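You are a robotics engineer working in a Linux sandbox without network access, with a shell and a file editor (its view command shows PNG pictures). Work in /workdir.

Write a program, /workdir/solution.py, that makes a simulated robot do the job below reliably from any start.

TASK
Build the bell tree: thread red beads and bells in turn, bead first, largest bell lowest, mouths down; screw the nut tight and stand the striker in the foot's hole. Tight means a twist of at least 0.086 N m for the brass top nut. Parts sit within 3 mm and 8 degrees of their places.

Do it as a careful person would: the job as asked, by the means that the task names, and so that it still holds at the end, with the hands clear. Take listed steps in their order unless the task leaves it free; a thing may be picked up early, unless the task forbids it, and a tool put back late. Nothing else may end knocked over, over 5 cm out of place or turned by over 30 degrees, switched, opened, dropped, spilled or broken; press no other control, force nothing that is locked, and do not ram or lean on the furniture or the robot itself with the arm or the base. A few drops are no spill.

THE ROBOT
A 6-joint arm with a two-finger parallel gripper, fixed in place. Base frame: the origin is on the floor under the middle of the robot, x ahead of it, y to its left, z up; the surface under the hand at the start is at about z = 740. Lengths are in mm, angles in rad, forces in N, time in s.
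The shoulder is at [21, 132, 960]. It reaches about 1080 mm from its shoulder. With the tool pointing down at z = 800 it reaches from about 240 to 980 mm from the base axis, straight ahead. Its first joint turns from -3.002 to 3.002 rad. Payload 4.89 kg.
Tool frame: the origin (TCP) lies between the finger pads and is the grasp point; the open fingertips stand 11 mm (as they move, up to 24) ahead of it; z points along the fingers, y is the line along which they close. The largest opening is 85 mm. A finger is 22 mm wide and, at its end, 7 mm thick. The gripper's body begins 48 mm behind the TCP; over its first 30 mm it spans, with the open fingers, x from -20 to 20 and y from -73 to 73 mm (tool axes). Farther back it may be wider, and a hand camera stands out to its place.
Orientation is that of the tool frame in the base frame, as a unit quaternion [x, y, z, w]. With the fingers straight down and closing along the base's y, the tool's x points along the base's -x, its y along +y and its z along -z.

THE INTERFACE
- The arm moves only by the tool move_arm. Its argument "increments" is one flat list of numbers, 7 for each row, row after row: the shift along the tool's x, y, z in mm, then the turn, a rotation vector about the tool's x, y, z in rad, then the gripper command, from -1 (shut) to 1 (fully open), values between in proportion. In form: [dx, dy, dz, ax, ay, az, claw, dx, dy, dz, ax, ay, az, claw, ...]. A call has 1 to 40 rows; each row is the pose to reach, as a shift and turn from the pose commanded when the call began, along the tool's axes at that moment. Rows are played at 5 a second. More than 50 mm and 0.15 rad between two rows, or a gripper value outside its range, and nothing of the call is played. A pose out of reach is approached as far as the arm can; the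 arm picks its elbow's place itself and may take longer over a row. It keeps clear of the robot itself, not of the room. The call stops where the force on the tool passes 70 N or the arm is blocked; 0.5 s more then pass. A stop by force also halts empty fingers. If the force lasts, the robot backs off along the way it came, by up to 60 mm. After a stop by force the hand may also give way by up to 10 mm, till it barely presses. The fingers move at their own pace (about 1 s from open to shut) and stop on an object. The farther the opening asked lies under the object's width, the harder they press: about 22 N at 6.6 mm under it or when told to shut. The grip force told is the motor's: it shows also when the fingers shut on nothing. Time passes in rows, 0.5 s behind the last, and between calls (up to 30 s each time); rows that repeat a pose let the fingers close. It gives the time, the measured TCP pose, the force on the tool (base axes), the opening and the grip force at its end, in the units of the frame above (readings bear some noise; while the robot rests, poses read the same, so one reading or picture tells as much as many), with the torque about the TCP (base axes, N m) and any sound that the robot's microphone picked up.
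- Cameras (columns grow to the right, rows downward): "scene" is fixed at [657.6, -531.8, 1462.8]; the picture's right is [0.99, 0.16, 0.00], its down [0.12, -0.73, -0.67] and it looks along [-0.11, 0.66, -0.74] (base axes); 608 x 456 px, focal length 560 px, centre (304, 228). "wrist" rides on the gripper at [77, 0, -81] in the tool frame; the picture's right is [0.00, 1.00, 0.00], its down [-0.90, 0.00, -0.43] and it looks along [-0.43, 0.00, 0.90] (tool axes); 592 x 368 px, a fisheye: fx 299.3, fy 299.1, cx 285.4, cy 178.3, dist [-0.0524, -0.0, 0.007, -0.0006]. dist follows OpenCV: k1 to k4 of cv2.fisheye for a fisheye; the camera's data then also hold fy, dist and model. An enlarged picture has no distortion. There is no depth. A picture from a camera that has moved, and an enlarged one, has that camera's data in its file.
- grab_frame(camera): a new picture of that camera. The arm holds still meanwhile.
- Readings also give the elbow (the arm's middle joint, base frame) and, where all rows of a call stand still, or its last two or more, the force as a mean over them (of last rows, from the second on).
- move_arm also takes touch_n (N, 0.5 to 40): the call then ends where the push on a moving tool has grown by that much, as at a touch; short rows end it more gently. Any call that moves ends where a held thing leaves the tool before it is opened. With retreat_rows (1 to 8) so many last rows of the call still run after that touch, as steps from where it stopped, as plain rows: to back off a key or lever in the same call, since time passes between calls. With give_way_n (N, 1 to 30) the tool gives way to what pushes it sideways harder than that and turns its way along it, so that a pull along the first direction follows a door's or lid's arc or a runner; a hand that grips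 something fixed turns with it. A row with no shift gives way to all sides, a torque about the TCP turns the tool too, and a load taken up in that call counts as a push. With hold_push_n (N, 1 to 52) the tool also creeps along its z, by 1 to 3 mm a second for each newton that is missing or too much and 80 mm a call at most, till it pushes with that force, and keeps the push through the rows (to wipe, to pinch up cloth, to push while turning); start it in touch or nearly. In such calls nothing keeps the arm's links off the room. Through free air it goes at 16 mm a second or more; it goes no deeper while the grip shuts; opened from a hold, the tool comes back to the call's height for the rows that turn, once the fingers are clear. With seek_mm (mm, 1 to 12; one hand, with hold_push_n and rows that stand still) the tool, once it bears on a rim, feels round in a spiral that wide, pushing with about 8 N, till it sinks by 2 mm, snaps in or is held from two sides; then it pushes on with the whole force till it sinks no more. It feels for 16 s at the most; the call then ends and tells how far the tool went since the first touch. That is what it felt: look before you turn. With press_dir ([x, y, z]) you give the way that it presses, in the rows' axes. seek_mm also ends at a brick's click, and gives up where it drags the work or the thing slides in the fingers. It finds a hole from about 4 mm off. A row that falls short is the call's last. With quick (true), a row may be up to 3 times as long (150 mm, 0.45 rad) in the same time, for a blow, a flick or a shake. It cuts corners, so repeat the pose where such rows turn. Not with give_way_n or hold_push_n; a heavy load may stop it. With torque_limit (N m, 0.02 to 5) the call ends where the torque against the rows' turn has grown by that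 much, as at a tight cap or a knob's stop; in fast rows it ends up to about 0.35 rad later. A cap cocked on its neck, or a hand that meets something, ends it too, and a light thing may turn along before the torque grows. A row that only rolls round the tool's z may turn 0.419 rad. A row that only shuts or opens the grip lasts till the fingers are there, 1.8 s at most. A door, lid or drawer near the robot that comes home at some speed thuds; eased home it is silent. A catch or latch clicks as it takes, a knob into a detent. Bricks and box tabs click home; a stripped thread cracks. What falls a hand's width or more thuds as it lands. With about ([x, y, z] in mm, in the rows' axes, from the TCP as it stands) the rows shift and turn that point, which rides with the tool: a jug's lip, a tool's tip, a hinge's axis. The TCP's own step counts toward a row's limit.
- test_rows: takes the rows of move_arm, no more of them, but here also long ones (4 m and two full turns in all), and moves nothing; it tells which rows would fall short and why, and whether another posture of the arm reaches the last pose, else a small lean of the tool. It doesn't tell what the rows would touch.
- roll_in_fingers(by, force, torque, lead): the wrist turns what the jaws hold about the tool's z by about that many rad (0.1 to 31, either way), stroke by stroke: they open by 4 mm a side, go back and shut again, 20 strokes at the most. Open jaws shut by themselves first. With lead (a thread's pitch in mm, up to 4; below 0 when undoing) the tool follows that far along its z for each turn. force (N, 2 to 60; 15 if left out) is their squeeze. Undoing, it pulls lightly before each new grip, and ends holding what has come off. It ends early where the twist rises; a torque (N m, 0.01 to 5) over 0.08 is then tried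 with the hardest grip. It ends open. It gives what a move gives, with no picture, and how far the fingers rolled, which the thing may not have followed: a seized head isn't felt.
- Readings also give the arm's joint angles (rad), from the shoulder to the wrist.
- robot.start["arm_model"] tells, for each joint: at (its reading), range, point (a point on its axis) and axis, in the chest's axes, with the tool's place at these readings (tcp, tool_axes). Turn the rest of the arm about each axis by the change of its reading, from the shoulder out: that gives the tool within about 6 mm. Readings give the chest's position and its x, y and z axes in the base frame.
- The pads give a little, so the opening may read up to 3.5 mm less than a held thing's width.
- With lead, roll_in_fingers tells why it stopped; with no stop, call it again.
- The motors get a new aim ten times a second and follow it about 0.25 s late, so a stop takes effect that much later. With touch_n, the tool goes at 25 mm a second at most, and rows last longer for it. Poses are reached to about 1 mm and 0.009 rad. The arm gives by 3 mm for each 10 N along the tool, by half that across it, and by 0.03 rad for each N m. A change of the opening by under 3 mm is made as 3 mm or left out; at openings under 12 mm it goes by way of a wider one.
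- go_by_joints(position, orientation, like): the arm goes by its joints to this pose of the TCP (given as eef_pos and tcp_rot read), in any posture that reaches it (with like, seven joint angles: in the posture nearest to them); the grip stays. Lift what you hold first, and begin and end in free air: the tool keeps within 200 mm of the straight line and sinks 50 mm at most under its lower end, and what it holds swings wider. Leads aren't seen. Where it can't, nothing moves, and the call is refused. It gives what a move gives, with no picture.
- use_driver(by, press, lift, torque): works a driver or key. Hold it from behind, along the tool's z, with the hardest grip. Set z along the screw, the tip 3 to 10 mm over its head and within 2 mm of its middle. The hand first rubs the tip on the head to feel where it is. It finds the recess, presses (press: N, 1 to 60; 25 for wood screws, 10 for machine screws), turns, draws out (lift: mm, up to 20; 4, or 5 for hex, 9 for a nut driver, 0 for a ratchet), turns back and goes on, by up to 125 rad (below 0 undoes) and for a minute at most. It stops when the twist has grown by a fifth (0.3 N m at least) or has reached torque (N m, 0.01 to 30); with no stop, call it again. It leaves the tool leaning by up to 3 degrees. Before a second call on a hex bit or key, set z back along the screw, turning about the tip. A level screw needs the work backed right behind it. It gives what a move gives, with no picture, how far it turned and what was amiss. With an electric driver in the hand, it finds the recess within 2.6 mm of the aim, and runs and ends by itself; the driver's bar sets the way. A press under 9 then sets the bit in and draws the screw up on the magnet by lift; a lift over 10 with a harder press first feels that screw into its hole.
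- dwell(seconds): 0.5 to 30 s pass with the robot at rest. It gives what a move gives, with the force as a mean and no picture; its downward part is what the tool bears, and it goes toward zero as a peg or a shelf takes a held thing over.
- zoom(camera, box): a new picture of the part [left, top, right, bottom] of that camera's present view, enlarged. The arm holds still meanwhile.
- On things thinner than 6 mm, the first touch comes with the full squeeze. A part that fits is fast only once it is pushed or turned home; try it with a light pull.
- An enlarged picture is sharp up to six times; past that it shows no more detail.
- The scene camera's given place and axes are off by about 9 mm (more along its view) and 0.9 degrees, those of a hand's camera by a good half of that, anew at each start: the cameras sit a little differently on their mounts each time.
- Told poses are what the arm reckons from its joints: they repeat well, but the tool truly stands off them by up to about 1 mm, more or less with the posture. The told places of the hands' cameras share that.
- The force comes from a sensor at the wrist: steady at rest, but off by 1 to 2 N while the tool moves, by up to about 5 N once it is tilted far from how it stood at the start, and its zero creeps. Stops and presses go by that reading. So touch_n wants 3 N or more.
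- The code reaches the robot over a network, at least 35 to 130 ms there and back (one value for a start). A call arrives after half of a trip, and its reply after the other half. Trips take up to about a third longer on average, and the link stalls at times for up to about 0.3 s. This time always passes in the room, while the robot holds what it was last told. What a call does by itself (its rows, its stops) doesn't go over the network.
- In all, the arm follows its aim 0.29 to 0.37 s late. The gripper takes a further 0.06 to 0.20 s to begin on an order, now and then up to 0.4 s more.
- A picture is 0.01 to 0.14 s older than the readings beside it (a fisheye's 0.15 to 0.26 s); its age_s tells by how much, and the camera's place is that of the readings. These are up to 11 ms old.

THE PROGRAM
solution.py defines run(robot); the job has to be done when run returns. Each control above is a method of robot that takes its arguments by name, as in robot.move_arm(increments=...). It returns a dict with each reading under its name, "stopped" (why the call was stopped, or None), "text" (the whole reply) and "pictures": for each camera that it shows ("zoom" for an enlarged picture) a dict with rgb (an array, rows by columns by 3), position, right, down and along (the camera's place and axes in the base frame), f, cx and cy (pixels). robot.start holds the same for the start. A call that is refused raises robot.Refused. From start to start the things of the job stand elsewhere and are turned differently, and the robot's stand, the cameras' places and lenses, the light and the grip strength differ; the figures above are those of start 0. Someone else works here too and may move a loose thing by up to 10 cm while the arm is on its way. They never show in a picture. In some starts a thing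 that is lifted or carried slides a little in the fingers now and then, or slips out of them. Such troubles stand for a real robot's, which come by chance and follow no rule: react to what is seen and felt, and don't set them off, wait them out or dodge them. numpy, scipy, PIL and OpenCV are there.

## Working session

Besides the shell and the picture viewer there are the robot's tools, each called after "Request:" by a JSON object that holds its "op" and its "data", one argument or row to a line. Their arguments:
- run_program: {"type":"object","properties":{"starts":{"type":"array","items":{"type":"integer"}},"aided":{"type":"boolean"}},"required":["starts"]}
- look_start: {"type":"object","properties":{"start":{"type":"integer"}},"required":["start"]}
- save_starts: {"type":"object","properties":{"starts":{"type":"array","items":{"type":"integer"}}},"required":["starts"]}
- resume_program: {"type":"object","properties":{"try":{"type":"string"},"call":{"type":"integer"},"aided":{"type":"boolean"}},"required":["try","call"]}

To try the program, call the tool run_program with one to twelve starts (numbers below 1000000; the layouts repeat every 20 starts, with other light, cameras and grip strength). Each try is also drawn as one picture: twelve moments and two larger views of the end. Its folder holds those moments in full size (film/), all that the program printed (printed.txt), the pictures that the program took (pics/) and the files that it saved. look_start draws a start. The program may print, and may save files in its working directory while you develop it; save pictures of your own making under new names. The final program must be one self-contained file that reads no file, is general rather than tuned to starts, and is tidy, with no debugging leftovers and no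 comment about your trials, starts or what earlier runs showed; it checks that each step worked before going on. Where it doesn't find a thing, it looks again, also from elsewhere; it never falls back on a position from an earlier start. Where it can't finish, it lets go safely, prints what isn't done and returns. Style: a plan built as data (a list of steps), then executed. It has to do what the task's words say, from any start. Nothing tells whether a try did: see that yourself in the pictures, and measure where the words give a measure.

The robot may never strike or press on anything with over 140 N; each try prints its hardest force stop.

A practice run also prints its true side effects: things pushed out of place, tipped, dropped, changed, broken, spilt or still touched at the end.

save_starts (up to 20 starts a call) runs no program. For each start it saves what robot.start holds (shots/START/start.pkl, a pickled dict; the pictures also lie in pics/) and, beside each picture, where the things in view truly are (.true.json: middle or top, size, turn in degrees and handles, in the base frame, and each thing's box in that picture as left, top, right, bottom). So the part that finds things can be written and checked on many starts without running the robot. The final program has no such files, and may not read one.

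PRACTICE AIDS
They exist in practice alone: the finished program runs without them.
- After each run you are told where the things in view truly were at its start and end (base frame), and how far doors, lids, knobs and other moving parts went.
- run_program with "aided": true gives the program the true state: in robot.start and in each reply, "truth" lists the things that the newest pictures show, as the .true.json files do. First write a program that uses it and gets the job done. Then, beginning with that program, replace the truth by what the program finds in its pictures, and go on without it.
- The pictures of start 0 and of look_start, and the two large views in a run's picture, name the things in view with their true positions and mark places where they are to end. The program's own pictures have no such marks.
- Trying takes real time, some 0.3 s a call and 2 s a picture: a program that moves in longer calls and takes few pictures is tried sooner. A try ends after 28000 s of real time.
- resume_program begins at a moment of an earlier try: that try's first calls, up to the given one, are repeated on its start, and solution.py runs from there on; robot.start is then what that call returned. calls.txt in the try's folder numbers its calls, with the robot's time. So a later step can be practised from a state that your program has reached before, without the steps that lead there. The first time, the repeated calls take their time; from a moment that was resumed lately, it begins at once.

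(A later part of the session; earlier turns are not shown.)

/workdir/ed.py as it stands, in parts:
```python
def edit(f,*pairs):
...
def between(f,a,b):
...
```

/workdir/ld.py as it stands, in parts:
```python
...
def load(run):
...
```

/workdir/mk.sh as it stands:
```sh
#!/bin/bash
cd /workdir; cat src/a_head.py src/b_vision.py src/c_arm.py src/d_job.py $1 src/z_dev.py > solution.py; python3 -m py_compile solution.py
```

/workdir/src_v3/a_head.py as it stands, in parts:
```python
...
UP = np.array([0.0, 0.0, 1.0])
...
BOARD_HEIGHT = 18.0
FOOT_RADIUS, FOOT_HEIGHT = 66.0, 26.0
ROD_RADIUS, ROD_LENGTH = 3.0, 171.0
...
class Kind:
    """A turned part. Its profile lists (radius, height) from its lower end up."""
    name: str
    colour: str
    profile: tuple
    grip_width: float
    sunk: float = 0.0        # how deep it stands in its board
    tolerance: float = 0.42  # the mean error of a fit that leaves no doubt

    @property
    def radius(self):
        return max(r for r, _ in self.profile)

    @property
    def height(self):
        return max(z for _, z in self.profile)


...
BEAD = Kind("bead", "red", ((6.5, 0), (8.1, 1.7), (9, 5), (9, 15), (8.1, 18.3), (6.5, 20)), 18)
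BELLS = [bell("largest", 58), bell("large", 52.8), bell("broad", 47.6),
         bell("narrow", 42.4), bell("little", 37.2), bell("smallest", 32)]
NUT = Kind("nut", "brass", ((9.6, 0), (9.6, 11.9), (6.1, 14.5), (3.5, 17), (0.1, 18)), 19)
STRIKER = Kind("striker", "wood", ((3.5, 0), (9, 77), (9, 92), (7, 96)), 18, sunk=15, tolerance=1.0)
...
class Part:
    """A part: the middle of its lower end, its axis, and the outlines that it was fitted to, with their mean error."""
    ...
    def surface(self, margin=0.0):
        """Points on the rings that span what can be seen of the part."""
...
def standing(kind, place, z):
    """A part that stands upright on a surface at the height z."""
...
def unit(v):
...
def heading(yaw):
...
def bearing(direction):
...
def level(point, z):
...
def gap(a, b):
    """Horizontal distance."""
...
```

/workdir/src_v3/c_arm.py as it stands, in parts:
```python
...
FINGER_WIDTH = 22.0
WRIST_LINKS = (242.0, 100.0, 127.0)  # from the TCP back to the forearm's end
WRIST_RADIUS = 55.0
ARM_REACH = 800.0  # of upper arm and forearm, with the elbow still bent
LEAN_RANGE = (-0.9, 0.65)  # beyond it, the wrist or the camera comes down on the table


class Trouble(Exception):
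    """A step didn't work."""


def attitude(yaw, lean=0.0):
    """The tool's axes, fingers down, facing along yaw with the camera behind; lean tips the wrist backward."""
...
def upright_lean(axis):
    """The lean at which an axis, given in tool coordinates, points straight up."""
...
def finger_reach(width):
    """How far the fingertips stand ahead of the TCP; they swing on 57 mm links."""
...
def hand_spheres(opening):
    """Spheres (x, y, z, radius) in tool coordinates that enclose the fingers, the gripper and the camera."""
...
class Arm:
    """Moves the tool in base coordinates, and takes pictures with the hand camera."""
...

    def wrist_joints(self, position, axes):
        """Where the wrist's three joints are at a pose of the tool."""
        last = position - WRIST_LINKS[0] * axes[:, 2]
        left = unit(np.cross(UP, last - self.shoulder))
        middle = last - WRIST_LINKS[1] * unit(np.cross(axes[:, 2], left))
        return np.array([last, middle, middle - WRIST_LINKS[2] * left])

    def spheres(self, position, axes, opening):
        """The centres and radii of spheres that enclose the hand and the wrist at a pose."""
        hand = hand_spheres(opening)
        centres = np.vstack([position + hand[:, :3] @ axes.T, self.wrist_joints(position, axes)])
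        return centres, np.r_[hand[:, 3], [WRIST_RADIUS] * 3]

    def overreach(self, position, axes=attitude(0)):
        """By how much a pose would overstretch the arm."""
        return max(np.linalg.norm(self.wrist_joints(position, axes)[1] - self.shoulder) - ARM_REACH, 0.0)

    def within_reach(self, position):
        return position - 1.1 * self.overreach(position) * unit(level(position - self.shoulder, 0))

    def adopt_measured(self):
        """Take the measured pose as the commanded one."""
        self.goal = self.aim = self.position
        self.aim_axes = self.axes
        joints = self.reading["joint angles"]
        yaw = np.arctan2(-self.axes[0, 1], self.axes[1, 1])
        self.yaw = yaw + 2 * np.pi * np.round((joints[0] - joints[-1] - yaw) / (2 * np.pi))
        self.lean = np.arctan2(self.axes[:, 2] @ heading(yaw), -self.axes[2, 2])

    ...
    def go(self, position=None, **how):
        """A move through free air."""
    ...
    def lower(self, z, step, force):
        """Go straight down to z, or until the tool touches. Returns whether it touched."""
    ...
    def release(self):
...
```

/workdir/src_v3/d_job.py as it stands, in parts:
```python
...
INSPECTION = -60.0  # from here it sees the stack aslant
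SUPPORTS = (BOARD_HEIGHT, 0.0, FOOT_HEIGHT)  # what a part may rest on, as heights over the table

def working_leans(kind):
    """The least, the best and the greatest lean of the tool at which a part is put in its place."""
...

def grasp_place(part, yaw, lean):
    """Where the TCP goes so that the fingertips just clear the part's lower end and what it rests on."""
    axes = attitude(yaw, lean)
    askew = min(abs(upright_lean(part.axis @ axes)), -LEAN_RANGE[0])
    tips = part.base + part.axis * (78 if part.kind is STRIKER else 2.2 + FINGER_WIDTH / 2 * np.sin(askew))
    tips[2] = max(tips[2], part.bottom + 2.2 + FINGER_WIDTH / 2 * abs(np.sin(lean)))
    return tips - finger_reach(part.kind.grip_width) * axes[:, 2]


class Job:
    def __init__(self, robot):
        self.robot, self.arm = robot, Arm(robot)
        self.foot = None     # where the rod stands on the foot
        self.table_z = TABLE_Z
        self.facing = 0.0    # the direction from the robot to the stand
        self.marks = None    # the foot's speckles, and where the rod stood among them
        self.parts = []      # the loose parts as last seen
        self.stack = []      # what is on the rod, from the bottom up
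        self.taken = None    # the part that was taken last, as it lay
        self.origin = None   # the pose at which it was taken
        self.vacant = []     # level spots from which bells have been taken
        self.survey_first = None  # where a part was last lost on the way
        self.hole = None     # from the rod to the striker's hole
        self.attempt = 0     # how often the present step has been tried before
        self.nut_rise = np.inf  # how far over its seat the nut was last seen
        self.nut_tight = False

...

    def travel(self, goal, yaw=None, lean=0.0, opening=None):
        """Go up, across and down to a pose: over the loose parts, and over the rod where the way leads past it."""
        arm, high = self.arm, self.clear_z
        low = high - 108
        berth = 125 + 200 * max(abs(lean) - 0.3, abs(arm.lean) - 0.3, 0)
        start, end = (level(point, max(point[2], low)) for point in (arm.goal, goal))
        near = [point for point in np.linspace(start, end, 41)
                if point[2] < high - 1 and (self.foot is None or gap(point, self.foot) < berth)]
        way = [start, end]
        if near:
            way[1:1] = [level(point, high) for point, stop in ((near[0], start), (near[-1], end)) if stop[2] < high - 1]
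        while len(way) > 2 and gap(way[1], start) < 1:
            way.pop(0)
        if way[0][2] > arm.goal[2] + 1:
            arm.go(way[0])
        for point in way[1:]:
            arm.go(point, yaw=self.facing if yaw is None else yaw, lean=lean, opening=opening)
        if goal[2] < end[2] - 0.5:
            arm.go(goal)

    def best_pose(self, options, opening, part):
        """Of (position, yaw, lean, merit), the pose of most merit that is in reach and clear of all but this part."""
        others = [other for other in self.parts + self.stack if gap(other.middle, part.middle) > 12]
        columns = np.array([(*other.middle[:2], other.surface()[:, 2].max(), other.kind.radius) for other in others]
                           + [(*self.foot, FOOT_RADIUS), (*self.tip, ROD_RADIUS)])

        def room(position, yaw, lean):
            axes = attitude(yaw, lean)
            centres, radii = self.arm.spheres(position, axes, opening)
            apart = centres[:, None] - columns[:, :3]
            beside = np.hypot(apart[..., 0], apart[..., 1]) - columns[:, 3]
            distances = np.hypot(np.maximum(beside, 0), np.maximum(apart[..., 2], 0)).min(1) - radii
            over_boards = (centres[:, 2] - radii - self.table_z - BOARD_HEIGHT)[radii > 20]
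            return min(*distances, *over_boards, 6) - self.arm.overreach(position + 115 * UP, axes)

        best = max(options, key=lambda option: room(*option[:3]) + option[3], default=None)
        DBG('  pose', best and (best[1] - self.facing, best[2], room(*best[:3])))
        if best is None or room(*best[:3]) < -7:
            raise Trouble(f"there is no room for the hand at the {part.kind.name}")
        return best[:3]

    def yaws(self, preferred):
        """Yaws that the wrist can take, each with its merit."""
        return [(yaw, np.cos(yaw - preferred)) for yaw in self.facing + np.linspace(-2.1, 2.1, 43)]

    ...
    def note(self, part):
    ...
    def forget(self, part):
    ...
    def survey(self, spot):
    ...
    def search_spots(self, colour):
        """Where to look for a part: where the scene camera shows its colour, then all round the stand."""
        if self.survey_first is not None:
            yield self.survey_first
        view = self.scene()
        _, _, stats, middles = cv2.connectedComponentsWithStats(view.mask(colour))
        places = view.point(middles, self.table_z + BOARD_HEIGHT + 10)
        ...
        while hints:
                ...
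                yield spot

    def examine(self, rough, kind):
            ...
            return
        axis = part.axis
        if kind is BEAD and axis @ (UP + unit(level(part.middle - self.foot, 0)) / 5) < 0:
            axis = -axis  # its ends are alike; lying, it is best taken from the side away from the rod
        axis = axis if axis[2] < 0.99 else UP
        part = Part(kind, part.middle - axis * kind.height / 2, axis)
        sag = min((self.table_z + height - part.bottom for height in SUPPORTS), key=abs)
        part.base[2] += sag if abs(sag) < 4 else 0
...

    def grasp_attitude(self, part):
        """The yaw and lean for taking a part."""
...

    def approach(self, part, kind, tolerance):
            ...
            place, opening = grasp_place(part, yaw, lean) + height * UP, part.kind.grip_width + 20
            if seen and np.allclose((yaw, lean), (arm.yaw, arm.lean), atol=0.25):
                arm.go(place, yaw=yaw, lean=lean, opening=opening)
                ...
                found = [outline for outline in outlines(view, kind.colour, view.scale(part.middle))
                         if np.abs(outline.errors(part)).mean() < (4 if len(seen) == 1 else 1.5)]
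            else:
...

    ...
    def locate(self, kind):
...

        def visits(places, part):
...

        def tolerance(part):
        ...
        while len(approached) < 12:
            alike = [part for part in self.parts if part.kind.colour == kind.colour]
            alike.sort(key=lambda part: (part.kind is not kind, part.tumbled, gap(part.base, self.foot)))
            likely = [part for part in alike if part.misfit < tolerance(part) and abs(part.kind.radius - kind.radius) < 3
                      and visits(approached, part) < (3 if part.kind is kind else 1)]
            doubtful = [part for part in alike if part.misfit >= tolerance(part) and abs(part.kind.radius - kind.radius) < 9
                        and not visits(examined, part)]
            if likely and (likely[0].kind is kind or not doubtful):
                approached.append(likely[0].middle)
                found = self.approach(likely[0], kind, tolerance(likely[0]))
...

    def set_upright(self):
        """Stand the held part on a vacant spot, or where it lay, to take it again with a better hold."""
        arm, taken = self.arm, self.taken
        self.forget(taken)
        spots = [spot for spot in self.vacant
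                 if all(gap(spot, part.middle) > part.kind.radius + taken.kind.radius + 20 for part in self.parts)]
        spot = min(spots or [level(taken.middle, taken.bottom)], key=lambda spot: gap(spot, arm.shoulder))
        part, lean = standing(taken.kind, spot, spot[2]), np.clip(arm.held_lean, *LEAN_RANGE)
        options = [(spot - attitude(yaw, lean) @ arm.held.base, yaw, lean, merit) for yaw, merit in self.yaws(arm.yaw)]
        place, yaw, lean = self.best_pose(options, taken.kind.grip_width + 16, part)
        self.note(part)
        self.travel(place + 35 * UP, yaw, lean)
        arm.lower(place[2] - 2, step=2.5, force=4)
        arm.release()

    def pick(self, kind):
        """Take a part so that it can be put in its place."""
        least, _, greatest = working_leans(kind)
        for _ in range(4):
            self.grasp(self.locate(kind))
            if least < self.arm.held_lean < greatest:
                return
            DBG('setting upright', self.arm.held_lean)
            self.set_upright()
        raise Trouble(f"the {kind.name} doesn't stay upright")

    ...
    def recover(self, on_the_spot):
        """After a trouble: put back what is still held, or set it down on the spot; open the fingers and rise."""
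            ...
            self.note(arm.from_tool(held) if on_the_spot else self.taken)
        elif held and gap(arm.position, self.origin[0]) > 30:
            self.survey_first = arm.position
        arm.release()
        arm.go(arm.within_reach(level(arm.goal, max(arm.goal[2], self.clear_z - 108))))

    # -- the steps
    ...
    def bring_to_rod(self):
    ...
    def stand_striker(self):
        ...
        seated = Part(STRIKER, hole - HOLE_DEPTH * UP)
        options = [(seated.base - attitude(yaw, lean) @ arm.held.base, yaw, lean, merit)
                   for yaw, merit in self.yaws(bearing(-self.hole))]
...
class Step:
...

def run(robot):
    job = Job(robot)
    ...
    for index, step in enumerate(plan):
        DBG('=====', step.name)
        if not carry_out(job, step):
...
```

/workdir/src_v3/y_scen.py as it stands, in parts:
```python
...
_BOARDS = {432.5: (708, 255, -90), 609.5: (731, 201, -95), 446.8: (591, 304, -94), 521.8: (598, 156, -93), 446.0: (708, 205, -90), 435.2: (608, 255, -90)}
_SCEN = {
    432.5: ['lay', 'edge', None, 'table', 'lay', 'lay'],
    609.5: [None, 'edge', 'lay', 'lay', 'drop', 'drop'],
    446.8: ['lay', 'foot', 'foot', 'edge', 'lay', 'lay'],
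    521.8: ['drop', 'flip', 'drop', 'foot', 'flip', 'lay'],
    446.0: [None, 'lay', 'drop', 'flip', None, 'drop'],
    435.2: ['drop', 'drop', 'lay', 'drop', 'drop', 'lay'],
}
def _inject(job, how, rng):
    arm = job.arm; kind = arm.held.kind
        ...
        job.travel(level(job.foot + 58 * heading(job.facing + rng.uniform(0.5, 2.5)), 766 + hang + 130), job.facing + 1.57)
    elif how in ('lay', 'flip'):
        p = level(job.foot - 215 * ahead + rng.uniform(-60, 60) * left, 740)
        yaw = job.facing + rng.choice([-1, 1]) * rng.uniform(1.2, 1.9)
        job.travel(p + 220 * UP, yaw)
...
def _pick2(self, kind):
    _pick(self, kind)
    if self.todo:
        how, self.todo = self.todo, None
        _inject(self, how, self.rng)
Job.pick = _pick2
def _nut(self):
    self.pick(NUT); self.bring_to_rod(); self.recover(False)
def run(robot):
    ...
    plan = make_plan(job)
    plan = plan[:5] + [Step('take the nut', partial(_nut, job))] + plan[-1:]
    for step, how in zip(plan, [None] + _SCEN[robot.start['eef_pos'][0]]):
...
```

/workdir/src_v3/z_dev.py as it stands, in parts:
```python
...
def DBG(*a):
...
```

```bash
cd /workdir; cat > e3.py <<'EOF'
from ed import *
A='src/c_arm.py'; J='src/d_job.py'
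edit(A,
(between(A,'WRIST_LINKS =','\n\n\nclass Trouble'),
'''WRIST_LINKS = (242.0, 100.0, 127.0)  # from the TCP back to the forearm's end
WRIST_OFFSET = 134.0  # the wrist passes this far to the left of the first joint's axis
WRIST_RADIUS = 65.0
ARM_LINK = 408.0      # about the length of the upper arm, and of the forearm
ARM_REACH = (180.0, 790.0)  # from the shoulder to the forearm's end
LEAN_RANGE = (-0.9, 0.65)   # beyond it, the wrist or the camera comes close to the table'''),
(between(A,'    def wrist_joints','    def adopt_measured'),
'''    def wrist_joints(self, position, axes):
        """Where the wrist's three joints are at a pose of the tool."""
        last = position - WRIST_LINKS[0] * axes[:, 2]
        left = heading(bearing(last - self.shoulder) + np.arccos(WRIST_OFFSET / max(gap(last, self.shoulder), WRIST_OFFSET)))
        middle = last - WRIST_LINKS[1] * unit(np.cross(axes[:, 2], left))
        return np.array([last, middle, middle - WRIST_LINKS[2] * left])

    def spheres(self, position, axes, opening):
        """The centres and radii of spheres that enclose the hand, the wrist and the forearm at a pose."""
        hand, wrist = hand_spheres(opening), self.wrist_joints(position, axes)
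        half = (wrist[2] - self.shoulder) / 2
        rise = np.sqrt(max(ARM_LINK ** 2 - half @ half, 0))
        elbow = self.shoulder + half + rise * unit(np.cross(half, np.cross(UP, half)))
        centres = np.vstack([position + hand[:, :3] @ axes.T, wrist[:2], np.linspace(wrist[2], elbow, 6)])
        return centres, np.r_[hand[:, 3], [WRIST_RADIUS] * 8]

    def overreach(self, position, axes=attitude(0)):
        """By how much a pose is too far for the arm; negative where it is too near."""
        stretch = np.linalg.norm(self.wrist_joints(position, axes)[2] - self.shoulder)
        return stretch - np.clip(stretch, *ARM_REACH)

    def within_reach(self, position):
        return position - 1.1 * self.overreach(position) * unit(level(position - self.shoulder, 0))

'''))
edit(J,
(between(J,'def grasp_place','\n\n\nclass Job'),
'''def grasp_place(part, yaw, lean):
    """Where the TCP goes so that the fingertips just clear the part's lower end and what it rests on."""
    axes = attitude(yaw, lean)
    askew = abs(upright_lean(part.axis @ axes))
    if part.kind is STRIKER:
        tips = part.base + 78 * part.axis
    elif askew < 1.3:
        tips = part.base + (2.2 + FINGER_WIDTH / 2 * np.sin(askew)) * part.axis
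    else:  # upside down, a part is taken across its rim
        tips = part.base + 8 * axes[:, 2]
    tips[2] = max(tips[2], part.bottom + 2.2 + FINGER_WIDTH / 2 * abs(np.sin(lean)))
    return tips - finger_reach(part.kind.grip_width) * axes[:, 2]'''),
("        self.survey_first = None  # where a part was last lost on the way\n",""),
(between(J,'    def travel','    def yaws'),
'''    def travel(self, goal, yaw=None, lean=0.0, opening=None):
        """Go up, across and down to a pose: over the loose parts, and over the rod where the way leads past it."""
        arm, high = self.arm, self.clear_z
        start, end = (level(point, max(point[2], high - 108)) for point in (arm.goal, goal))
        near = [point for point in np.linspace(start, end, 41)
                if point[2] < high - 1 and (self.foot is None or gap(point, self.foot) < 135)]
        way = [start, end]
        if near:
            way[1:1] = [level(point, high) for point, stop in ((near[0], start), (near[-1], end)) if stop[2] < high - 1]
        while len(way) > 2 and gap(way[1], start) < 1:
            way.pop(0)
        if way[0][2] > arm.goal[2] + 1:
            arm.go(way[0])
        # A strongly leaning hand sweeps wide, so it travels upright.
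        if abs(arm.lean) > TRAVEL_LEAN:
            arm.go(lean=0.0)
        for point in way[1:]:
            arm.go(point, yaw=self.facing if yaw is None else yaw, lean=lean * (abs(lean) <= TRAVEL_LEAN), opening=opening)
        if abs(lean) > TRAVEL_LEAN:
            arm.go(lean=lean)
        if goal[2] < end[2] - 0.5:
            arm.go(goal)

    def headroom(self, centres, radii):
        """How far all but the fingers stay above the height of the boards."""
        return (centres[:, 2] - radii)[radii > 20].min() - self.table_z - BOARD_HEIGHT

    def best_pose(self, options, opening, part):
        """Of (merit, position, yaw, lean, ...), the best that is in reach and clear of all but this part; without its merit."""
        others = [other for other in self.parts + self.stack if gap(other.middle, part.middle) > 12]
        columns = np.array([(*other.middle[:2], other.surface()[:, 2].max(), other.kind.radius) for other in others]
                           + [(*self.foot, FOOT_RADIUS), (*self.tip, ROD_RADIUS)])

        def room(position, yaw, lean):
            axes = attitude(yaw, lean)
            centres, radii = self.arm.spheres(position, axes, opening)
            apart = centres[:, None] - columns[:, :3]
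            beside = np.hypot(apart[..., 0], apart[..., 1]) - columns[:, 3]
            distances = np.hypot(np.maximum(beside, 0), np.maximum(apart[..., 2], 0)).min(1) - radii
            overreach = max(abs(self.arm.overreach(position + height * UP, axes)) for height in (0, 115))
            least = min(*distances, self.headroom(centres, radii), 6) - overreach
            return min(least, 5 * least)

        best = max(options, key=lambda option: option[0] + room(*option[1:4]), default=None)
        DBG('  pose', best and (best[2] - self.facing, best[3], room(*best[1:4])))
        if best is None or room(*best[1:4]) < -35:
            raise Trouble(f"there is no room for the hand at the {part.kind.name}")
        return best[1:]

'''),
("SUPPORTS = (","TRAVEL_LEAN = 0.36  # the most that the hand leans on its way\nSUPPORTS = ("),
('''        if self.survey_first is not None:
            yield self.survey_first
''',''),
('''        axis = part.axis
        if kind is BEAD and axis @ (UP + unit(level(part.middle - self.foot, 0)) / 5) < 0:
            axis = -axis  # its ends are alike; lying, it is best taken from the side away from the rod
        axis = axis if axis[2] < 0.99 else UP
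        part = Part(kind, part.middle - axis * kind.height / 2, axis)
''','''        part = part.reversed if kind is BEAD and part.axis[2] < 0 else part
        part = Part(kind, part.base, part.axis) if part.tumbled else Part(kind, part.middle - kind.height / 2 * UP)
'''),
(between(J,'    def grasp_attitude','            if seen and np.allclose'),
'''    def grasp_options(self, part):
        """Poses for taking a part; those from which it needs least turning have most merit."""
        least, best, greatest = working_leans(part.kind)
        yaws = self.yaws(self.facing + (0, 0, 0.8, -0.8, 1.6, -1.6)[self.attempt % 6])
        if part.tumbled and part.axis[2] > -0.98:
            centre = bearing(part.middle) - 0.25  # the middle of the last joint's range
            turns = (bearing(part.axis) - centre + np.array([0, np.pi])) % (2 * np.pi) - np.pi
            yaws = [(centre + turn, 0) for turn in turns if abs(turn) < 2.8]
        for yaw, merit in yaws:
            for lean in 0.15 * (np.arange(-8, 5) if part.tumbled else np.arange(-2, 3)):
                needed = upright_lean(part.axis @ attitude(yaw, lean))
                if part.kind is not STRIKER or least < needed < greatest:
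                    beyond = 2 * abs(needed - np.clip(needed, *LEAN_RANGE)) + max(LEAN_RANGE[0] - lean, 0)
                    yield merit - 8 * abs(needed - best) - 10 * beyond, grasp_place(part, yaw, lean), yaw, lean, part

    def approach(self, part, kind, tolerance):
        """Come down on a noted part, looking three times. Returns it if it is of this kind and rests there."""
        arm, seen = self.arm, []
        opening = kind.grip_width + (20 if self.attempt < 2 else 10)
        for height in (115, 50, 24):
            if len(seen) < 2:
                ends = [part, part.reversed] if kind is BEAD and part.tumbled else [part]  # a bead's ends are alike
                _, yaw, lean, part = self.best_pose([pose for end in ends for pose in self.grasp_options(end)], opening, part)
            place = grasp_place(part, yaw, lean) + height * UP
'''),
("< (4 if len(seen) == 1 else 1.5)]","< (4 if len(seen) == 1 or part.tumbled else 1.5)]"),
('''            alike = [part for part in self.parts if part.kind.colour == kind.colour]
            alike.sort(key=lambda part: (part.kind is not kind, part.tumbled, gap(part.base, self.foot)))
            likely = [part for part in alike if part.misfit < tolerance(part) and abs(part.kind.radius - kind.radius) < 3
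                      and visits(approached, part) < (3 if part.kind is kind else 1)]
            doubtful = [part for part in alike if part.misfit >= tolerance(part) and abs(part.kind.radius - kind.radius) < 9
                        and not visits(examined, part)]
            if likely and (likely[0].kind is kind or not doubtful):
''','''            alike = [part for part in self.parts if part.kind.colour == kind.colour and abs(part.kind.radius - kind.radius) < 9]
            alike.sort(key=lambda part: (part.kind is not kind, gap(part.base, self.foot)))
            likely = [part for part in alike if part.kind is kind and part.misfit < tolerance(part) and visits(approached, part) < 3]
            doubtful = [part for part in alike if part.misfit >= tolerance(part) and not visits(examined, part)]
            # What has fallen on the foot goes first, before the tree grows over it.
            if likely and not (doubtful and gap(doubtful[0].base, self.foot) < FOOT_RADIUS):
'''),
(between(J,'    def set_upright','    def pick'),
'''    def set_upright(self):
        """Set the held part down on a vacant spot, or where it lay, so that it comes to stand upright."""
        arm, kind = self.arm, self.taken.kind
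        self.forget(self.taken)
        rights_itself = np.arctan2(2 * kind.profile[0][0], kind.height) - 0.26  # the tilt from which it tips upright
        lean = np.clip(np.clip(arm.held_lean, *LEAN_RANGE), arm.held_lean - rights_itself, arm.held_lean + rights_itself)
        lean = np.clip(lean, -1.3, 1.3)
        spots = [spot for spot in self.vacant
                 if all(gap(spot, part.middle) > part.kind.radius + kind.radius + 20 for part in self.parts)]
        options = []
        for spot in spots or [level(self.taken.middle, self.taken.bottom)]:
            for yaw, merit in self.yaws(arm.yaw):
                axes = attitude(yaw, lean)
                hanging = Part(kind, axes @ arm.held.base, axes @ arm.held.axis)
                place = spot - level(hanging.middle, hanging.bottom)
                fall = max(2 - self.headroom(*arm.spheres(place, axes, 0)), 0)
                options.append((merit - fall - gap(spot, arm.shoulder) / 100, place + fall * UP, yaw, lean, spot))
        place, yaw, lean, spot = self.best_pose(options, kind.grip_width + 16, self.taken)
        DBG('set down', place, spot, lean)
        self.travel(place + 35 * UP, yaw, lean)
        arm.lower(place[2] - 2, step=2.5, force=4)
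        arm.release()
        self.note(standing(kind, spot, spot[2]))

'''),
('''        elif held and gap(arm.position, self.origin[0]) > 30:
            self.survey_first = arm.position
        arm.release()
        arm.go(arm.within_reach(level(arm.goal, max(arm.goal[2], self.clear_z - 108))))
''','''        lost = held and not arm.held
        arm.release()
        arm.go(level(arm.goal, max(arm.goal[2], self.clear_z - 108)))
        if lost:
            self.survey(arm.goal)
'''),
('''        options = [(seated.base - attitude(yaw, lean) @ arm.held.base, yaw, lean, merit)''','''        options = [(merit, seated.base - attitude(yaw, lean) @ arm.held.base, yaw, lean)'''),
)
edit('src/a_head.py',
('''    @property
    def bottom(self):''','''    @property
    def reversed(self):
        return Part(self.kind, self.base + self.axis * self.kind.height, -self.axis, self.seen, self.misfit)

    @property
    def bottom(self):'''))
EOF
python3 e3.py && ./mk.sh && grep -n "recognise" -A18 src/d_job.py | sed -n 1,20p
```

```text
216:    def recognise(self, view):
217-        """The loose parts in a picture: lying as noted before, or else taken to stand upright on a board."""
218-        z, parts = self.table_z + BOARD_HEIGHT, []
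219-        tree = np.linspace(self.foot, self.seat(BEAD).base, 30)
220-        for colour in COLOURS:
221-            for outline in outlines(view, colour, view.scale(view.point(view.size / 2, z))):
222-                if np.linalg.norm(view.pixel(tree) - outline.middle, axis=1).min() < 22 * view.scale(self.foot):
223-                    continue
224-                guesses = [standing(kind, view.point(outline.middle, z + (kind.height - kind.sunk) / 2), z)
225-                           for kind in KINDS if kind.colour == colour]
226-                guess = min(guesses, key=lambda guess: np.abs(outline.errors(guess)).mean())
227-                noted = [part for part in self.parts if part.kind.colour == colour and gap(part.middle, guess.middle) < 25]
228-                part = min((fit(part, [outline], LEVEL) for part in [guess, *noted]), key=lambda part: part.misfit)
229-                if part.misfit < 0.3 * part.kind.height:
230-                    parts.append(part if part.misfit < 2 else Part(guess.kind, guess.base, UP, part.seen, part.misfit))
231-        return parts
232-
233-    def take_in(self, spot, reach):
234-        """Look at what lies within reach of a spot, and note it."""
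--
```

```bash
cd /workdir; cat > e4.py <<'EOF'
from ed import *
edit('src/d_job.py',
('''            # What has fallen on the foot goes first, before the tree grows over it.
            if likely and not (doubtful and gap(doubtful[0].base, self.foot) < FOOT_RADIUS):
''','''            # A bead that has fallen on the foot goes first, before the tree grows over it.
            if likely and not (kind is BEAD and doubtful and gap(doubtful[0].base, self.foot) < FOOT_RADIUS):
'''))
S='src/y_scen.py'
edit(S,
(between(S,'_SCEN = {','def _inject'),
'''_SCEN = {
    432.5: ['lay', 'flip', None, 'drop', 'half', 'lay'],
    609.5: ['drop', 'flip', 'lay', 'small', 'drop', 'drop'],
    446.8: ['lay', 'drop', 'layfoot', 'flip', 'lay', 'lay'],
    521.8: ['drop', 'flip', 'drop', 'small', 'half', 'lay'],
    446.0: [None, 'small', 'drop', 'flip', None, 'drop'],
    435.2: ['drop', 'drop', 'lay', 'small', 'drop', 'lay'],
}
'''),
(between(S,"    elif how in ('lay', 'flip'):\n        p =","    else:\n        s ="),
'''    elif how in ('lay', 'flip', 'small', 'layfoot'):
        p = level(job.foot - 200 * ahead + rng.uniform(-60, 60) * left, 740)
        if how == 'layfoot': p = level(job.foot - 52 * ahead, 766)
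        if how in ('flip', 'small') and rng.random() < 0.5: p = job.vacant[-1]
        lean = -1.3 if how.startswith('lay') else -2.5
        options = []
        for yaw, merit in job.yaws(job.facing):
            place = p + 30 * UP
            fall = max(15 - job.headroom(*arm.spheres(place, attitude(yaw, lean), 0)), 0)
            options.append((-fall + rng.uniform(0, 3), place + fall * UP, yaw, lean))
        place, yaw, lean = job.best_pose(options, 60, job.taken)
        DBG('stage', place)
        job.travel(place + 60 * UP, yaw, lean); arm.go(place)
'''),
('''    if how in ('lay', 'flip'):
        arm.go(level(arm.goal, 960)); arm.go(lean=0.0)
''','''    if how in ('lay', 'flip', 'small', 'layfoot'):
        arm.go(arm.goal + 60 * UP); arm.go(lean=0.0)
'''),
('''    if self.todo:
''','''    if self.todo and self.todo != 'half':
'''),
(between(S,'def _nut(self)','def run(robot)'),
'''_roll = Arm.roll
def _roll2(self, by, **kw):
    if _JOB[0].todo == 'half' and by == 31:
        _JOB[0].todo = None; DBG('INJECT half')
        raise Trouble('injected half nut')
    return _roll(self, by, **kw)
Arm.roll = _roll2
_JOB = []
def _nut(self):
    self.pick(NUT); self.bring_to_rod(); self.recover(False)
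def _small(self):
    self.pick(BELLS[5]); self.bring_to_rod(); self.recover(False)
'''),
(between(S,'    plan = plan[:5]','        DBG(\'=====\''),
'''    _JOB.append(job); scen = _SCEN[robot.start['eef_pos'][0]]
    if scen[4] == 'half':
        hows = [None] + scen[:4] + [None] * 8 + scen[4:]
        if scen[3] == 'small': hows[4] = None; hows[12] = 'small'
    else:
        plan = plan[:5] + [Step('take the nut', partial(_nut, job))] + plan[-1:]
        hows = [None] + scen
        for i in (2, 4):
            if hows[i] == 'small': plan.insert(5, Step('take the smallest', partial(_small, job))); hows[i] = None; hows.insert(5, 'small')
    for step, how in zip(plan, hows):
'''),
)
EOF
python3 e4.py && ./mk.sh src/y_scen.py && tail -n 30 src/y_scen.py
python3 - <<'EOF'
import pickle, numpy as np
g={}
for f in ('a_head','b_vision','c_arm','d_job'): exec(open(f'/workdir/src/{f}.py').read(), g)
g['DBG']=print
class R: pass
for i in (0,4,7):
    r=R(); r.start=pickle.load(open(f'/workdir/shots/{i}/start.pkl','rb'))
    a=g['Arm'](r)
    c,rad=a.spheres(a.position,a.axes,50)
    print(c[-8:].round(0).tolist(), r.start['elbow'], np.array(r.start['arm_model']['point'][4])+[0,0,960])
EOF
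```

```text
Job.pick = _pick2
_roll = Arm.roll
def _roll2(self, by, **kw):
    if _JOB[0].todo == 'half' and by == 31:
        _JOB[0].todo = None; DBG('INJECT half')
        raise Trouble('injected half nut')
    return _roll(self, by, **kw)
Arm.roll = _roll2
_JOB = []
def _nut(self):
    self.pick(NUT); self.bring_to_rod(); self.recover(False)
def _small(self):
    self.pick(BELLS[5]); self.bring_to_rod(); self.recover(False)
def run(robot):
    job = Job(robot); job.rng = np.random.default_rng(int(robot.start['eef_pos'][0]))
    plan = make_plan(job)
    _JOB.append(job); scen = _SCEN[robot.start['eef_pos'][0]]
    if scen[4] == 'half':
        hows = [None] + scen[:4] + [None] * 8 + scen[4:]
        if scen[3] == 'small': hows[4] = None; hows[12] = 'small'
    else:
        plan = plan[:5] + [Step('take the nut', partial(_nut, job))] + plan[-1:]
        hows = [None] + scen
        for i in (2, 4):
            if hows[i] == 'small': plan.insert(5, Step('take the smallest', partial(_small, job))); hows[i] = None; hows.insert(5, 'small')
    for step, how in zip(plan, hows):
        DBG('=====', step.name); job.todo = how
        if not carry_out(job, step, 4):
            print('FAILED', step.name, how); DBG('FAILED')
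            if 'bell' in step.name: job.stack.append(job.seat(BELLS[0])); break
[[432.0, 250.0, 1232.0], [337.0, 221.0, 1232.0], [373.0, 99.0, 1232.0], [299.0, 76.0, 1258.0], [225.0, 53.0, 1285.0], [152.0, 29.0, 1311.0], [78.0, 6.0, 1337.0], [5.0, -18.0, 1364.0]] [24.7, -2.9, 1384.0] [ 372.2   99.4 1232.1]
[[447.0, 390.0, 1333.0], [361.0, 338.0, 1333.0], [427.0, 229.0, 1333.0], [358.0, 186.0, 1340.0], [289.0, 143.0, 1346.0], [220.0, 100.0, 1353.0], [151.0, 57.0, 1360.0], [82.0, 14.0, 1367.0]] [94.2, 29.0, 1383.2] [ 426.8  229.5 1332.7]
[[522.0, 233.0, 1230.0], [424.0, 213.0, 1230.0], [450.0, 88.0, 1230.0], [375.0, 71.0, 1258.0], [300.0, 54.0, 1285.0], [225.0, 37.0, 1313.0], [150.0, 20.0, 1340.0], [75.0, 3.0, 1368.0]] [96.0, 15.0, 1383.1] [ 449.9   88.1 1230.5]
```

Request:
{"op": "run_program", "data": {
  "starts": [0,3,4,7,18,19],
  "aided": true
}}

```text
start 0: the program ran to its end; ended at 1080 s after 704 calls; force stops 0; side effects: none; picture: runs/018_start0/film.png
truly, at the start (base frame, mm): bell tree stand middle [744.0, 72.0, 838.0], turned -94.0 degrees; red spacer bead middle [698.0, -75.0, 768.0], turned -90.0 degrees; largest chime bell middle [708.0, 300.0, 768.0], turned -90.0 degrees; red spacer bead middle [698.0, -140.0, 768.0], turned -90.0 degrees; large chime bell middle [796.0, 210.0, 768.0], turned -90.0 degrees; red spacer bead middle [698.0, -205.0, 768.0], turned -90.0 degrees; broad chime bell middle [620.0, 210.0, 768.0], turned -90.0 degrees; red spacer bead middle [633.0, -75.0, 768.0], turned -90.0 degrees; narrow chime bell middle [796.0, 300.0, 768.0], turned -90.0 degrees; red spacer bead middle [633.0, -140.0, 768.0], turned -90.0 degrees; little chime bell middle [620.0, 300.0, 768.0], turned -90.0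 degrees; red spacer bead middle [633.0, -205.0, 768.0], turned -90.0 degrees; smallest chime bell middle [708.0, 210.0, 768.0], turned -90.0 degrees; wooden striker middle [766.0, -185.0, 791.0], turned -90.0 degrees; brass top nut middle [766.0, -95.0, 767.0], turned -90.0 degrees; bell board middle [708.0, 255.0, 749.0], turned -90.0 degrees
truly, at the end (base frame, mm): bell tree stand middle [744.0, 72.0, 838.0], turned -94.0 degrees; largest chime bell middle [744.0, 72.0, 783.0], turned -96.0 degrees; large chime bell middle [744.0, 71.0, 810.0], turned -92.0 degrees; broad chime bell middle [744.0, 72.0, 837.0], turned -96.0 degrees; narrow chime bell middle [744.0, 72.0, 864.0], turned -95.0 degrees; little chime bell middle [744.0, 72.0, 891.0], turned -94.0 degrees; smallest chime bell middle [744.0, 72.0, 917.0], turned -95.0 degrees; wooden striker middle [741.0, 22.0, 794.0], turned 133.0 degrees; brass top nut middle [744.0, 72.0, 936.0], turned -137.0 degrees; bell board middle [708.0, 255.0, 749.0], turned -90.0 degrees; bead board middle [698.0, -140.0, 752.0], turned -90.0 degrees
While trying to thread the bead: injected slip.
While trying to thread the bead: the fingers met something.
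While trying to thread the largest bell: a pose was out of reach.
While trying to thread the large bell: injected slip.
While trying to screw the nut tight: injected half nut.
While trying to stand the striker in the foot's hole: injected slip.

start 3: the program ran to its end; ended at 879 s after 706 calls; force stops 0; side effects: none; picture: runs/018_start3/film.png
truly, at the start (base frame, mm): bell tree stand middle [676.0, -2.0, 838.0], turned -90.0 degrees; red spacer bead middle [698.0, -125.0, 768.0], turned -90.0 degrees; largest chime bell middle [735.0, 246.0, 768.0], turned -95.0 degrees; red spacer bead middle [698.0, -190.0, 768.0], turned -90.0 degrees; large chime bell middle [814.0, 148.0, 768.0], turned -95.0 degrees; red spacer bead middle [698.0, -255.0, 768.0], turned -90.0 degrees; broad chime bell middle [639.0, 164.0, 768.0], turned -95.0 degrees; red spacer bead middle [633.0, -125.0, 768.0], turned -90.0 degrees; narrow chime bell middle [823.0, 238.0, 768.0], turned -95.0 degrees; red spacer bead middle [633.0, -190.0, 768.0], turned -90.0 degrees; little chime bell middle [648.0, 254.0, 768.0], turned -95.0 degrees; red spacer bead middle [633.0, -255.0, 768.0], turned -90.0 degrees; smallest chime bell middle [727.0, 156.0, 768.0], turned -95.0 degrees; wooden striker middle [766.0, -235.0, 791.0], turned -90.0 degrees; brass top nut middle [766.0, -145.0, 767.0], turned -90.0 degrees; bell board middle [731.0, 201.0, 749.0], turned -95.0 degrees
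truly, at the end (base frame, mm): bell tree stand middle [676.0, -2.0, 838.0], turned -90.0 degrees; largest chime bell middle [676.0, -2.0, 783.0], turned -116.0 degrees; red spacer bead middle [698.0, -189.0, 768.0], turned -90.0 degrees; large chime bell middle [676.0, -2.0, 810.0], turned -99.0 degrees; red spacer bead middle [698.0, -254.0, 768.0], turned -90.0 degrees; broad chime bell middle [639.0, 164.0, 768.0], turned -95.0 degrees; narrow chime bell middle [823.0, 238.0, 768.0], turned -95.0 degrees; red spacer bead middle [633.0, -189.0, 768.0], turned -90.0 degrees; little chime bell middle [648.0, 254.0, 768.0], turned -95.0 degrees; red spacer bead middle [633.0, -254.0, 768.0], turned -90.0 degrees; smallest chime bell middle [727.0, 157.0, 768.0], turned -146.0 degrees; wooden striker middle [740.0, -47.0, 761.0], turned 66.0 degrees; brass top nut middle [735.0, 247.0, 767.0], turned -88.0 degrees; bead board middle [698.0, -189.0, 752.0], turned -90.0 degrees; bell board middle [731.0, 201.0, 749.0], turned -95.0 degrees
While trying to thread the bead: injected slip.
While trying to thread the largest bell: injected slip.
While trying to thread the bead: injected slip.
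While trying to take the smallest: the smallest bell slipped out of the fingers.
While trying to take the nut: injected slip.
While trying to stand the striker in the foot's hole: injected slip.
While trying to stand the striker in the foot's hole: a pose was out of reach.
While trying to stand the striker in the foot's hole: a pose was out of reach.
While trying to stand the striker in the foot's hole: there is no room for the hand at the striker.
FAILED stand the striker in the foot's hole drop

start 4: the program ran to its end; ended at 364 s after 328 calls; force stops 5, the hardest at 254 N; side effects: chime foot is still touched; pressed on green bench with the arm or base; picture: runs/018_start4/film.png
truly, at the start (base frame, mm): bell tree stand middle [636.0, 113.0, 838.0], turned -84.0 degrees; red spacer bead middle [603.0, -33.0, 768.0], turned -95.0 degrees; largest chime bell middle [593.0, 349.0, 768.0], turned -94.0 degrees; red spacer bead middle [597.0, -98.0, 768.0], turned -95.0 degrees; large chime bell middle [676.0, 254.0, 768.0], turned -94.0 degrees; red spacer bead middle [592.0, -162.0, 768.0], turned -95.0 degrees; broad chime bell middle [500.0, 264.0, 768.0], turned -94.0 degrees; red spacer bead middle [538.0, -27.0, 768.0], turned -95.0 degrees; narrow chime bell middle [681.0, 343.0, 768.0], turned -94.0 degrees; red spacer bead middle [532.0, -92.0, 768.0], turned -95.0 degrees; little chime bell middle [505.0, 354.0, 768.0], turned -94.0 degrees; red spacer bead middle [527.0, -157.0, 768.0], turned -95.0 degrees; smallest chime bell middle [588.0, 259.0, 768.0], turned -94.0 degrees; wooden striker middle [661.0, -148.0, 791.0], turned -95.0 degrees; brass top nut middle [669.0, -58.0, 767.0], turned -95.0 degrees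; bell board middle [591.0, 304.0, 749.0], turned -94.0 degrees
truly, at the end (base frame, mm): bell tree stand middle [929.0, -274.0, 842.0], turned -30.0 degrees; largest chime bell middle [929.0, -271.0, 787.0], turned 14.0 degrees; red spacer bead middle [753.0, -207.0, 768.0], turned -107.0 degrees; large chime bell middle [685.0, 251.0, 768.0], turned -93.0 degrees; red spacer bead middle [969.0, -589.0, 749.0], turned 137.0 degrees; narrow chime bell middle [689.0, 340.0, 768.0], turned -93.0 degrees; red spacer bead middle [697.0, -175.0, 768.0], turned -115.0 degrees; smallest chime bell middle [597.0, 255.0, 768.0], turned -93.0 degrees; large keepsake box lid middle [934.0, -540.0, 942.0], turned to 102.0 degrees (shut 0.0, open 102.0); folded teal t-shirt middle [775.0, -508.0, 774.0], turned -90.0 degrees; bead board middle [752.0, -208.0, 752.0], turned -120.0 degrees; large keepsake box middle [778.0, -540.0, 782.0], turned -90.0 degrees
truly, parts that move: large keepsake box lid turns from 0 (shut) to 102 (open) degrees: 102 at the start, 102 to 102 on the way, 102 at the end
While trying to thread the bead: injected slip.
While trying to thread the largest bell: injected slip.
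While trying to thread the bead: a pose was out of reach.
While trying to thread the bead: row 1 steps farther than a row can; nothing moved.
While trying to thread the bead: row 1 steps farther than a row can; nothing moved.
While trying to thread the bead: row 1 steps farther than a row can; nothing moved.
FAILED thread the bead layfoot
While trying to thread the large bell: row 1 steps farther than a row can; nothing moved.
While trying to thread the large bell: row 1 steps farther than a row can; nothing moved.
While trying to thread the large bell: row 1 steps farther than a row can; nothing moved.
While trying to thread the large bell: row 1 steps farther than a row can; nothing moved.
FAILED thread the large bell flip

start 7: the program ran to its end; ended at 729 s after 630 calls; force stops 0; side effects: none; picture: runs/018_start7/film.png
truly, at the start (base frame, mm): bell tree stand middle [615.0, -39.0, 838.0], turned -79.0 degrees; red spacer bead middle [607.0, -183.0, 768.0], turned -95.0 degrees; largest chime bell middle [601.0, 201.0, 768.0], turned -93.0 degrees; red spacer bead middle [601.0, -247.0, 768.0], turned -95.0 degrees; large chime bell middle [684.0, 107.0, 768.0], turned -93.0 degrees; red spacer bead middle [594.0, -312.0, 768.0], turned -95.0 degrees; broad chime bell middle [508.0, 116.0, 768.0], turned -93.0 degrees; red spacer bead middle [542.0, -177.0, 768.0], turned -95.0 degrees; narrow chime bell middle [688.0, 197.0, 768.0], turned -93.0 degrees; red spacer bead middle [536.0, -241.0, 768.0], turned -95.0 degrees; little chime bell middle [513.0, 206.0, 768.0], turned -93.0 degrees; red spacer bead middle [530.0, -306.0, 768.0], turned -95.0 degrees; smallest chime bell middle [596.0, 111.0, 768.0], turned -93.0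 degrees; wooden striker middle [664.0, -299.0, 791.0], turned -95.0 degrees; brass top nut middle [673.0, -209.0, 767.0], turned -95.0 degrees; bell board middle [598.0, 156.0, 749.0], turned -93.0 degrees
truly, at the end (base frame, mm): bell tree stand middle [615.0, -39.0, 838.0], turned -79.0 degrees; largest chime bell middle [615.0, -39.0, 783.0], turned -92.0 degrees; large chime bell middle [615.0, -39.0, 810.0], turned -92.0 degrees; broad chime bell middle [614.0, -39.0, 837.0], turned -92.0 degrees; red spacer bead middle [200.0, -359.0, 749.0], turned -174.0 degrees; narrow chime bell middle [614.0, -39.0, 863.0], turned -92.0 degrees; little chime bell middle [614.0, -39.0, 890.0], turned -93.0 degrees; smallest chime bell middle [615.0, -39.0, 905.0], turned -92.0 degrees; wooden striker middle [664.0, -298.0, 791.0], turned -96.0 degrees; brass top nut middle [673.0, -209.0, 767.0], turned -96.0 degrees; bead board middle [601.0, -247.0, 752.0], turned -96.0 degrees
truly, parts that move: large keepsake box lid turns from 0 (shut) to 102 (open) degrees: 102 at the start, 102 to 102 on the way, 102 at the end
While trying to thread the bead: injected slip.
While trying to thread the largest bell: a pose was out of reach.
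While trying to thread the bead: injected slip.
While trying to thread the bead: no bead is found.
FAILED thread the bead None
While trying to thread the smallest bell: a pose was out of reach.
While trying to thread the smallest bell: no smallest bell is found.
FAILED thread the smallest bell small

start 18: the program ran to its end; ended at 623 s after 499 calls; force stops 0; side effects: none; picture: runs/018_start18/film.png
truly, at the start (base frame, mm): bell tree stand middle [694.0, 20.0, 838.0], turned -83.0 degrees; red spacer bead middle [698.0, -125.0, 768.0], turned -90.0 degrees; largest chime bell middle [708.0, 250.0, 768.0], turned -90.0 degrees; red spacer bead middle [698.0, -190.0, 768.0], turned -90.0 degrees; large chime bell middle [796.0, 160.0, 768.0], turned -90.0 degrees; red spacer bead middle [698.0, -255.0, 768.0], turned -90.0 degrees; broad chime bell middle [620.0, 160.0, 768.0], turned -90.0 degrees; red spacer bead middle [633.0, -125.0, 768.0], turned -90.0 degrees; narrow chime bell middle [796.0, 250.0, 768.0], turned -90.0 degrees; red spacer bead middle [633.0, -190.0, 768.0], turned -90.0 degrees; little chime bell middle [620.0, 250.0, 768.0], turned -90.0 degrees; red spacer bead middle [633.0, -255.0, 768.0], turned -90.0 degrees; smallest chime bell middle [708.0, 160.0, 768.0], turned -90.0 degrees; wooden striker middle [766.0, -235.0, 791.0], turned -90.0 degrees; brass top nut middle [766.0, -145.0, 767.0], turned -90.0 degrees; bell board middle [708.0, 205.0, 749.0], turned -90.0 degrees
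truly, at the end (base frame, mm): bell tree stand middle [694.0, 20.0, 838.0], turned -83.0 degrees; largest chime bell middle [694.0, 20.0, 783.0], turned -91.0 degrees; red spacer bead middle [698.0, -190.0, 768.0], turned -90.0 degrees; large chime bell middle [694.0, 20.0, 810.0], turned -85.0 degrees; red spacer bead middle [698.0, -255.0, 768.0], turned -90.0 degrees; broad chime bell middle [620.0, 160.0, 768.0], turned -90.0 degrees; red spacer bead middle [633.0, -190.0, 768.0], turned -90.0 degrees; little chime bell middle [620.0, 250.0, 768.0], turned -90.0 degrees; red spacer bead middle [633.0, -255.0, 768.0], turned -90.0 degrees; smallest chime bell middle [708.0, 159.0, 768.0], turned -90.0 degrees; wooden striker middle [748.0, -57.0, 747.0], turned 134.0 degrees; brass top nut middle [766.0, -146.0, 767.0], turned -90.0 degrees; bead board middle [698.0, -190.0, 752.0], turned -90.0 degrees; bell board middle [708.0, 205.0, 749.0], turned -90.0 degrees
While trying to thread the bead: injected slip.
While trying to thread the large bell: there is no room for the hand at the large bell.
While trying to take the smallest: a pose was out of reach.
While trying to stand the striker in the foot's hole: injected slip.
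While trying to stand the striker in the foot's hole: a pose was out of reach.
While trying to stand the striker in the foot's hole: a pose was out of reach.
While trying to stand the striker in the foot's hole: a pose was out of reach.
FAILED stand the striker in the foot's hole drop

start 19: the program ran to its end; ended at 773 s after 645 calls; force stops 0; side effects: none; picture: runs/018_start19/film.png
truly, at the start (base frame, mm): bell tree stand middle [579.0, 62.0, 838.0], turned -81.0 degrees; red spacer bead middle [598.0, -75.0, 768.0], turned -90.0 degrees; largest chime bell middle [608.0, 300.0, 768.0], turned -90.0 degrees; red spacer bead middle [598.0, -140.0, 768.0], turned -90.0 degrees; large chime bell middle [696.0, 210.0, 768.0], turned -90.0 degrees; red spacer bead middle [598.0, -205.0, 768.0], turned -90.0 degrees; broad chime bell middle [520.0, 210.0, 768.0], turned -90.0 degrees; red spacer bead middle [533.0, -75.0, 768.0], turned -90.0 degrees; narrow chime bell middle [696.0, 300.0, 768.0], turned -90.0 degrees; red spacer bead middle [533.0, -140.0, 768.0], turned -90.0 degrees; little chime bell middle [520.0, 300.0, 768.0], turned -90.0 degrees; red spacer bead middle [533.0, -205.0, 768.0], turned -90.0 degrees; smallest chime bell middle [608.0, 210.0, 768.0], turned -90.0 degrees; wooden striker middle [666.0, -185.0, 791.0], turned -90.0 degrees; brass top nut middle [666.0, -95.0, 767.0], turned -90.0 degrees; bell board middle [608.0, 255.0, 749.0], turned -90.0 degrees
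truly, at the end (base frame, mm): bell tree stand middle [578.0, 63.0, 838.0], turned -81.0 degrees; largest chime bell middle [577.0, 64.0, 783.0], turned -38.0 degrees; red spacer bead middle [598.0, -140.0, 768.0], turned -90.0 degrees; large chime bell middle [577.0, 64.0, 931.0], turned -76.0 degrees; red spacer bead middle [598.0, -205.0, 768.0], turned -90.0 degrees; broad chime bell middle [520.0, 210.0, 768.0], turned -90.0 degrees; red spacer bead middle [577.0, 63.0, 803.0], turned 180.0 degrees; narrow chime bell middle [697.0, 303.0, 768.0], turned -90.0 degrees; red spacer bead middle [533.0, -140.0, 768.0], turned -90.0 degrees; little chime bell middle [520.0, 300.0, 768.0], turned -90.0 degrees; red spacer bead middle [533.0, -205.0, 768.0], turned -90.0 degrees; smallest chime bell middle [308.0, 17.0, 750.0], turned -32.0 degrees; wooden striker middle [586.0, 12.0, 794.0], turned -118.0 degrees; brass top nut middle [609.0, 209.0, 767.0], turned -107.0 degrees; bead board middle [598.0, -140.0, 752.0], turned -90.0 degrees; bell board middle [608.0, 255.0, 749.0], turned -90.0 degrees
While trying to thread the bead: injected slip.
While trying to thread the largest bell: injected slip.
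While trying to thread the bead: injected slip.
While trying to take the smallest: injected slip.
While trying to take the smallest: a pose was out of reach.
While trying to take the smallest: a pose was out of reach.
While trying to take the smallest: a pose was out of reach.
FAILED take the smallest small
While trying to take the nut: injected slip.
While trying to take the nut: the fingers met something.
While trying to stand the striker in the foot's hole: injected slip.
```

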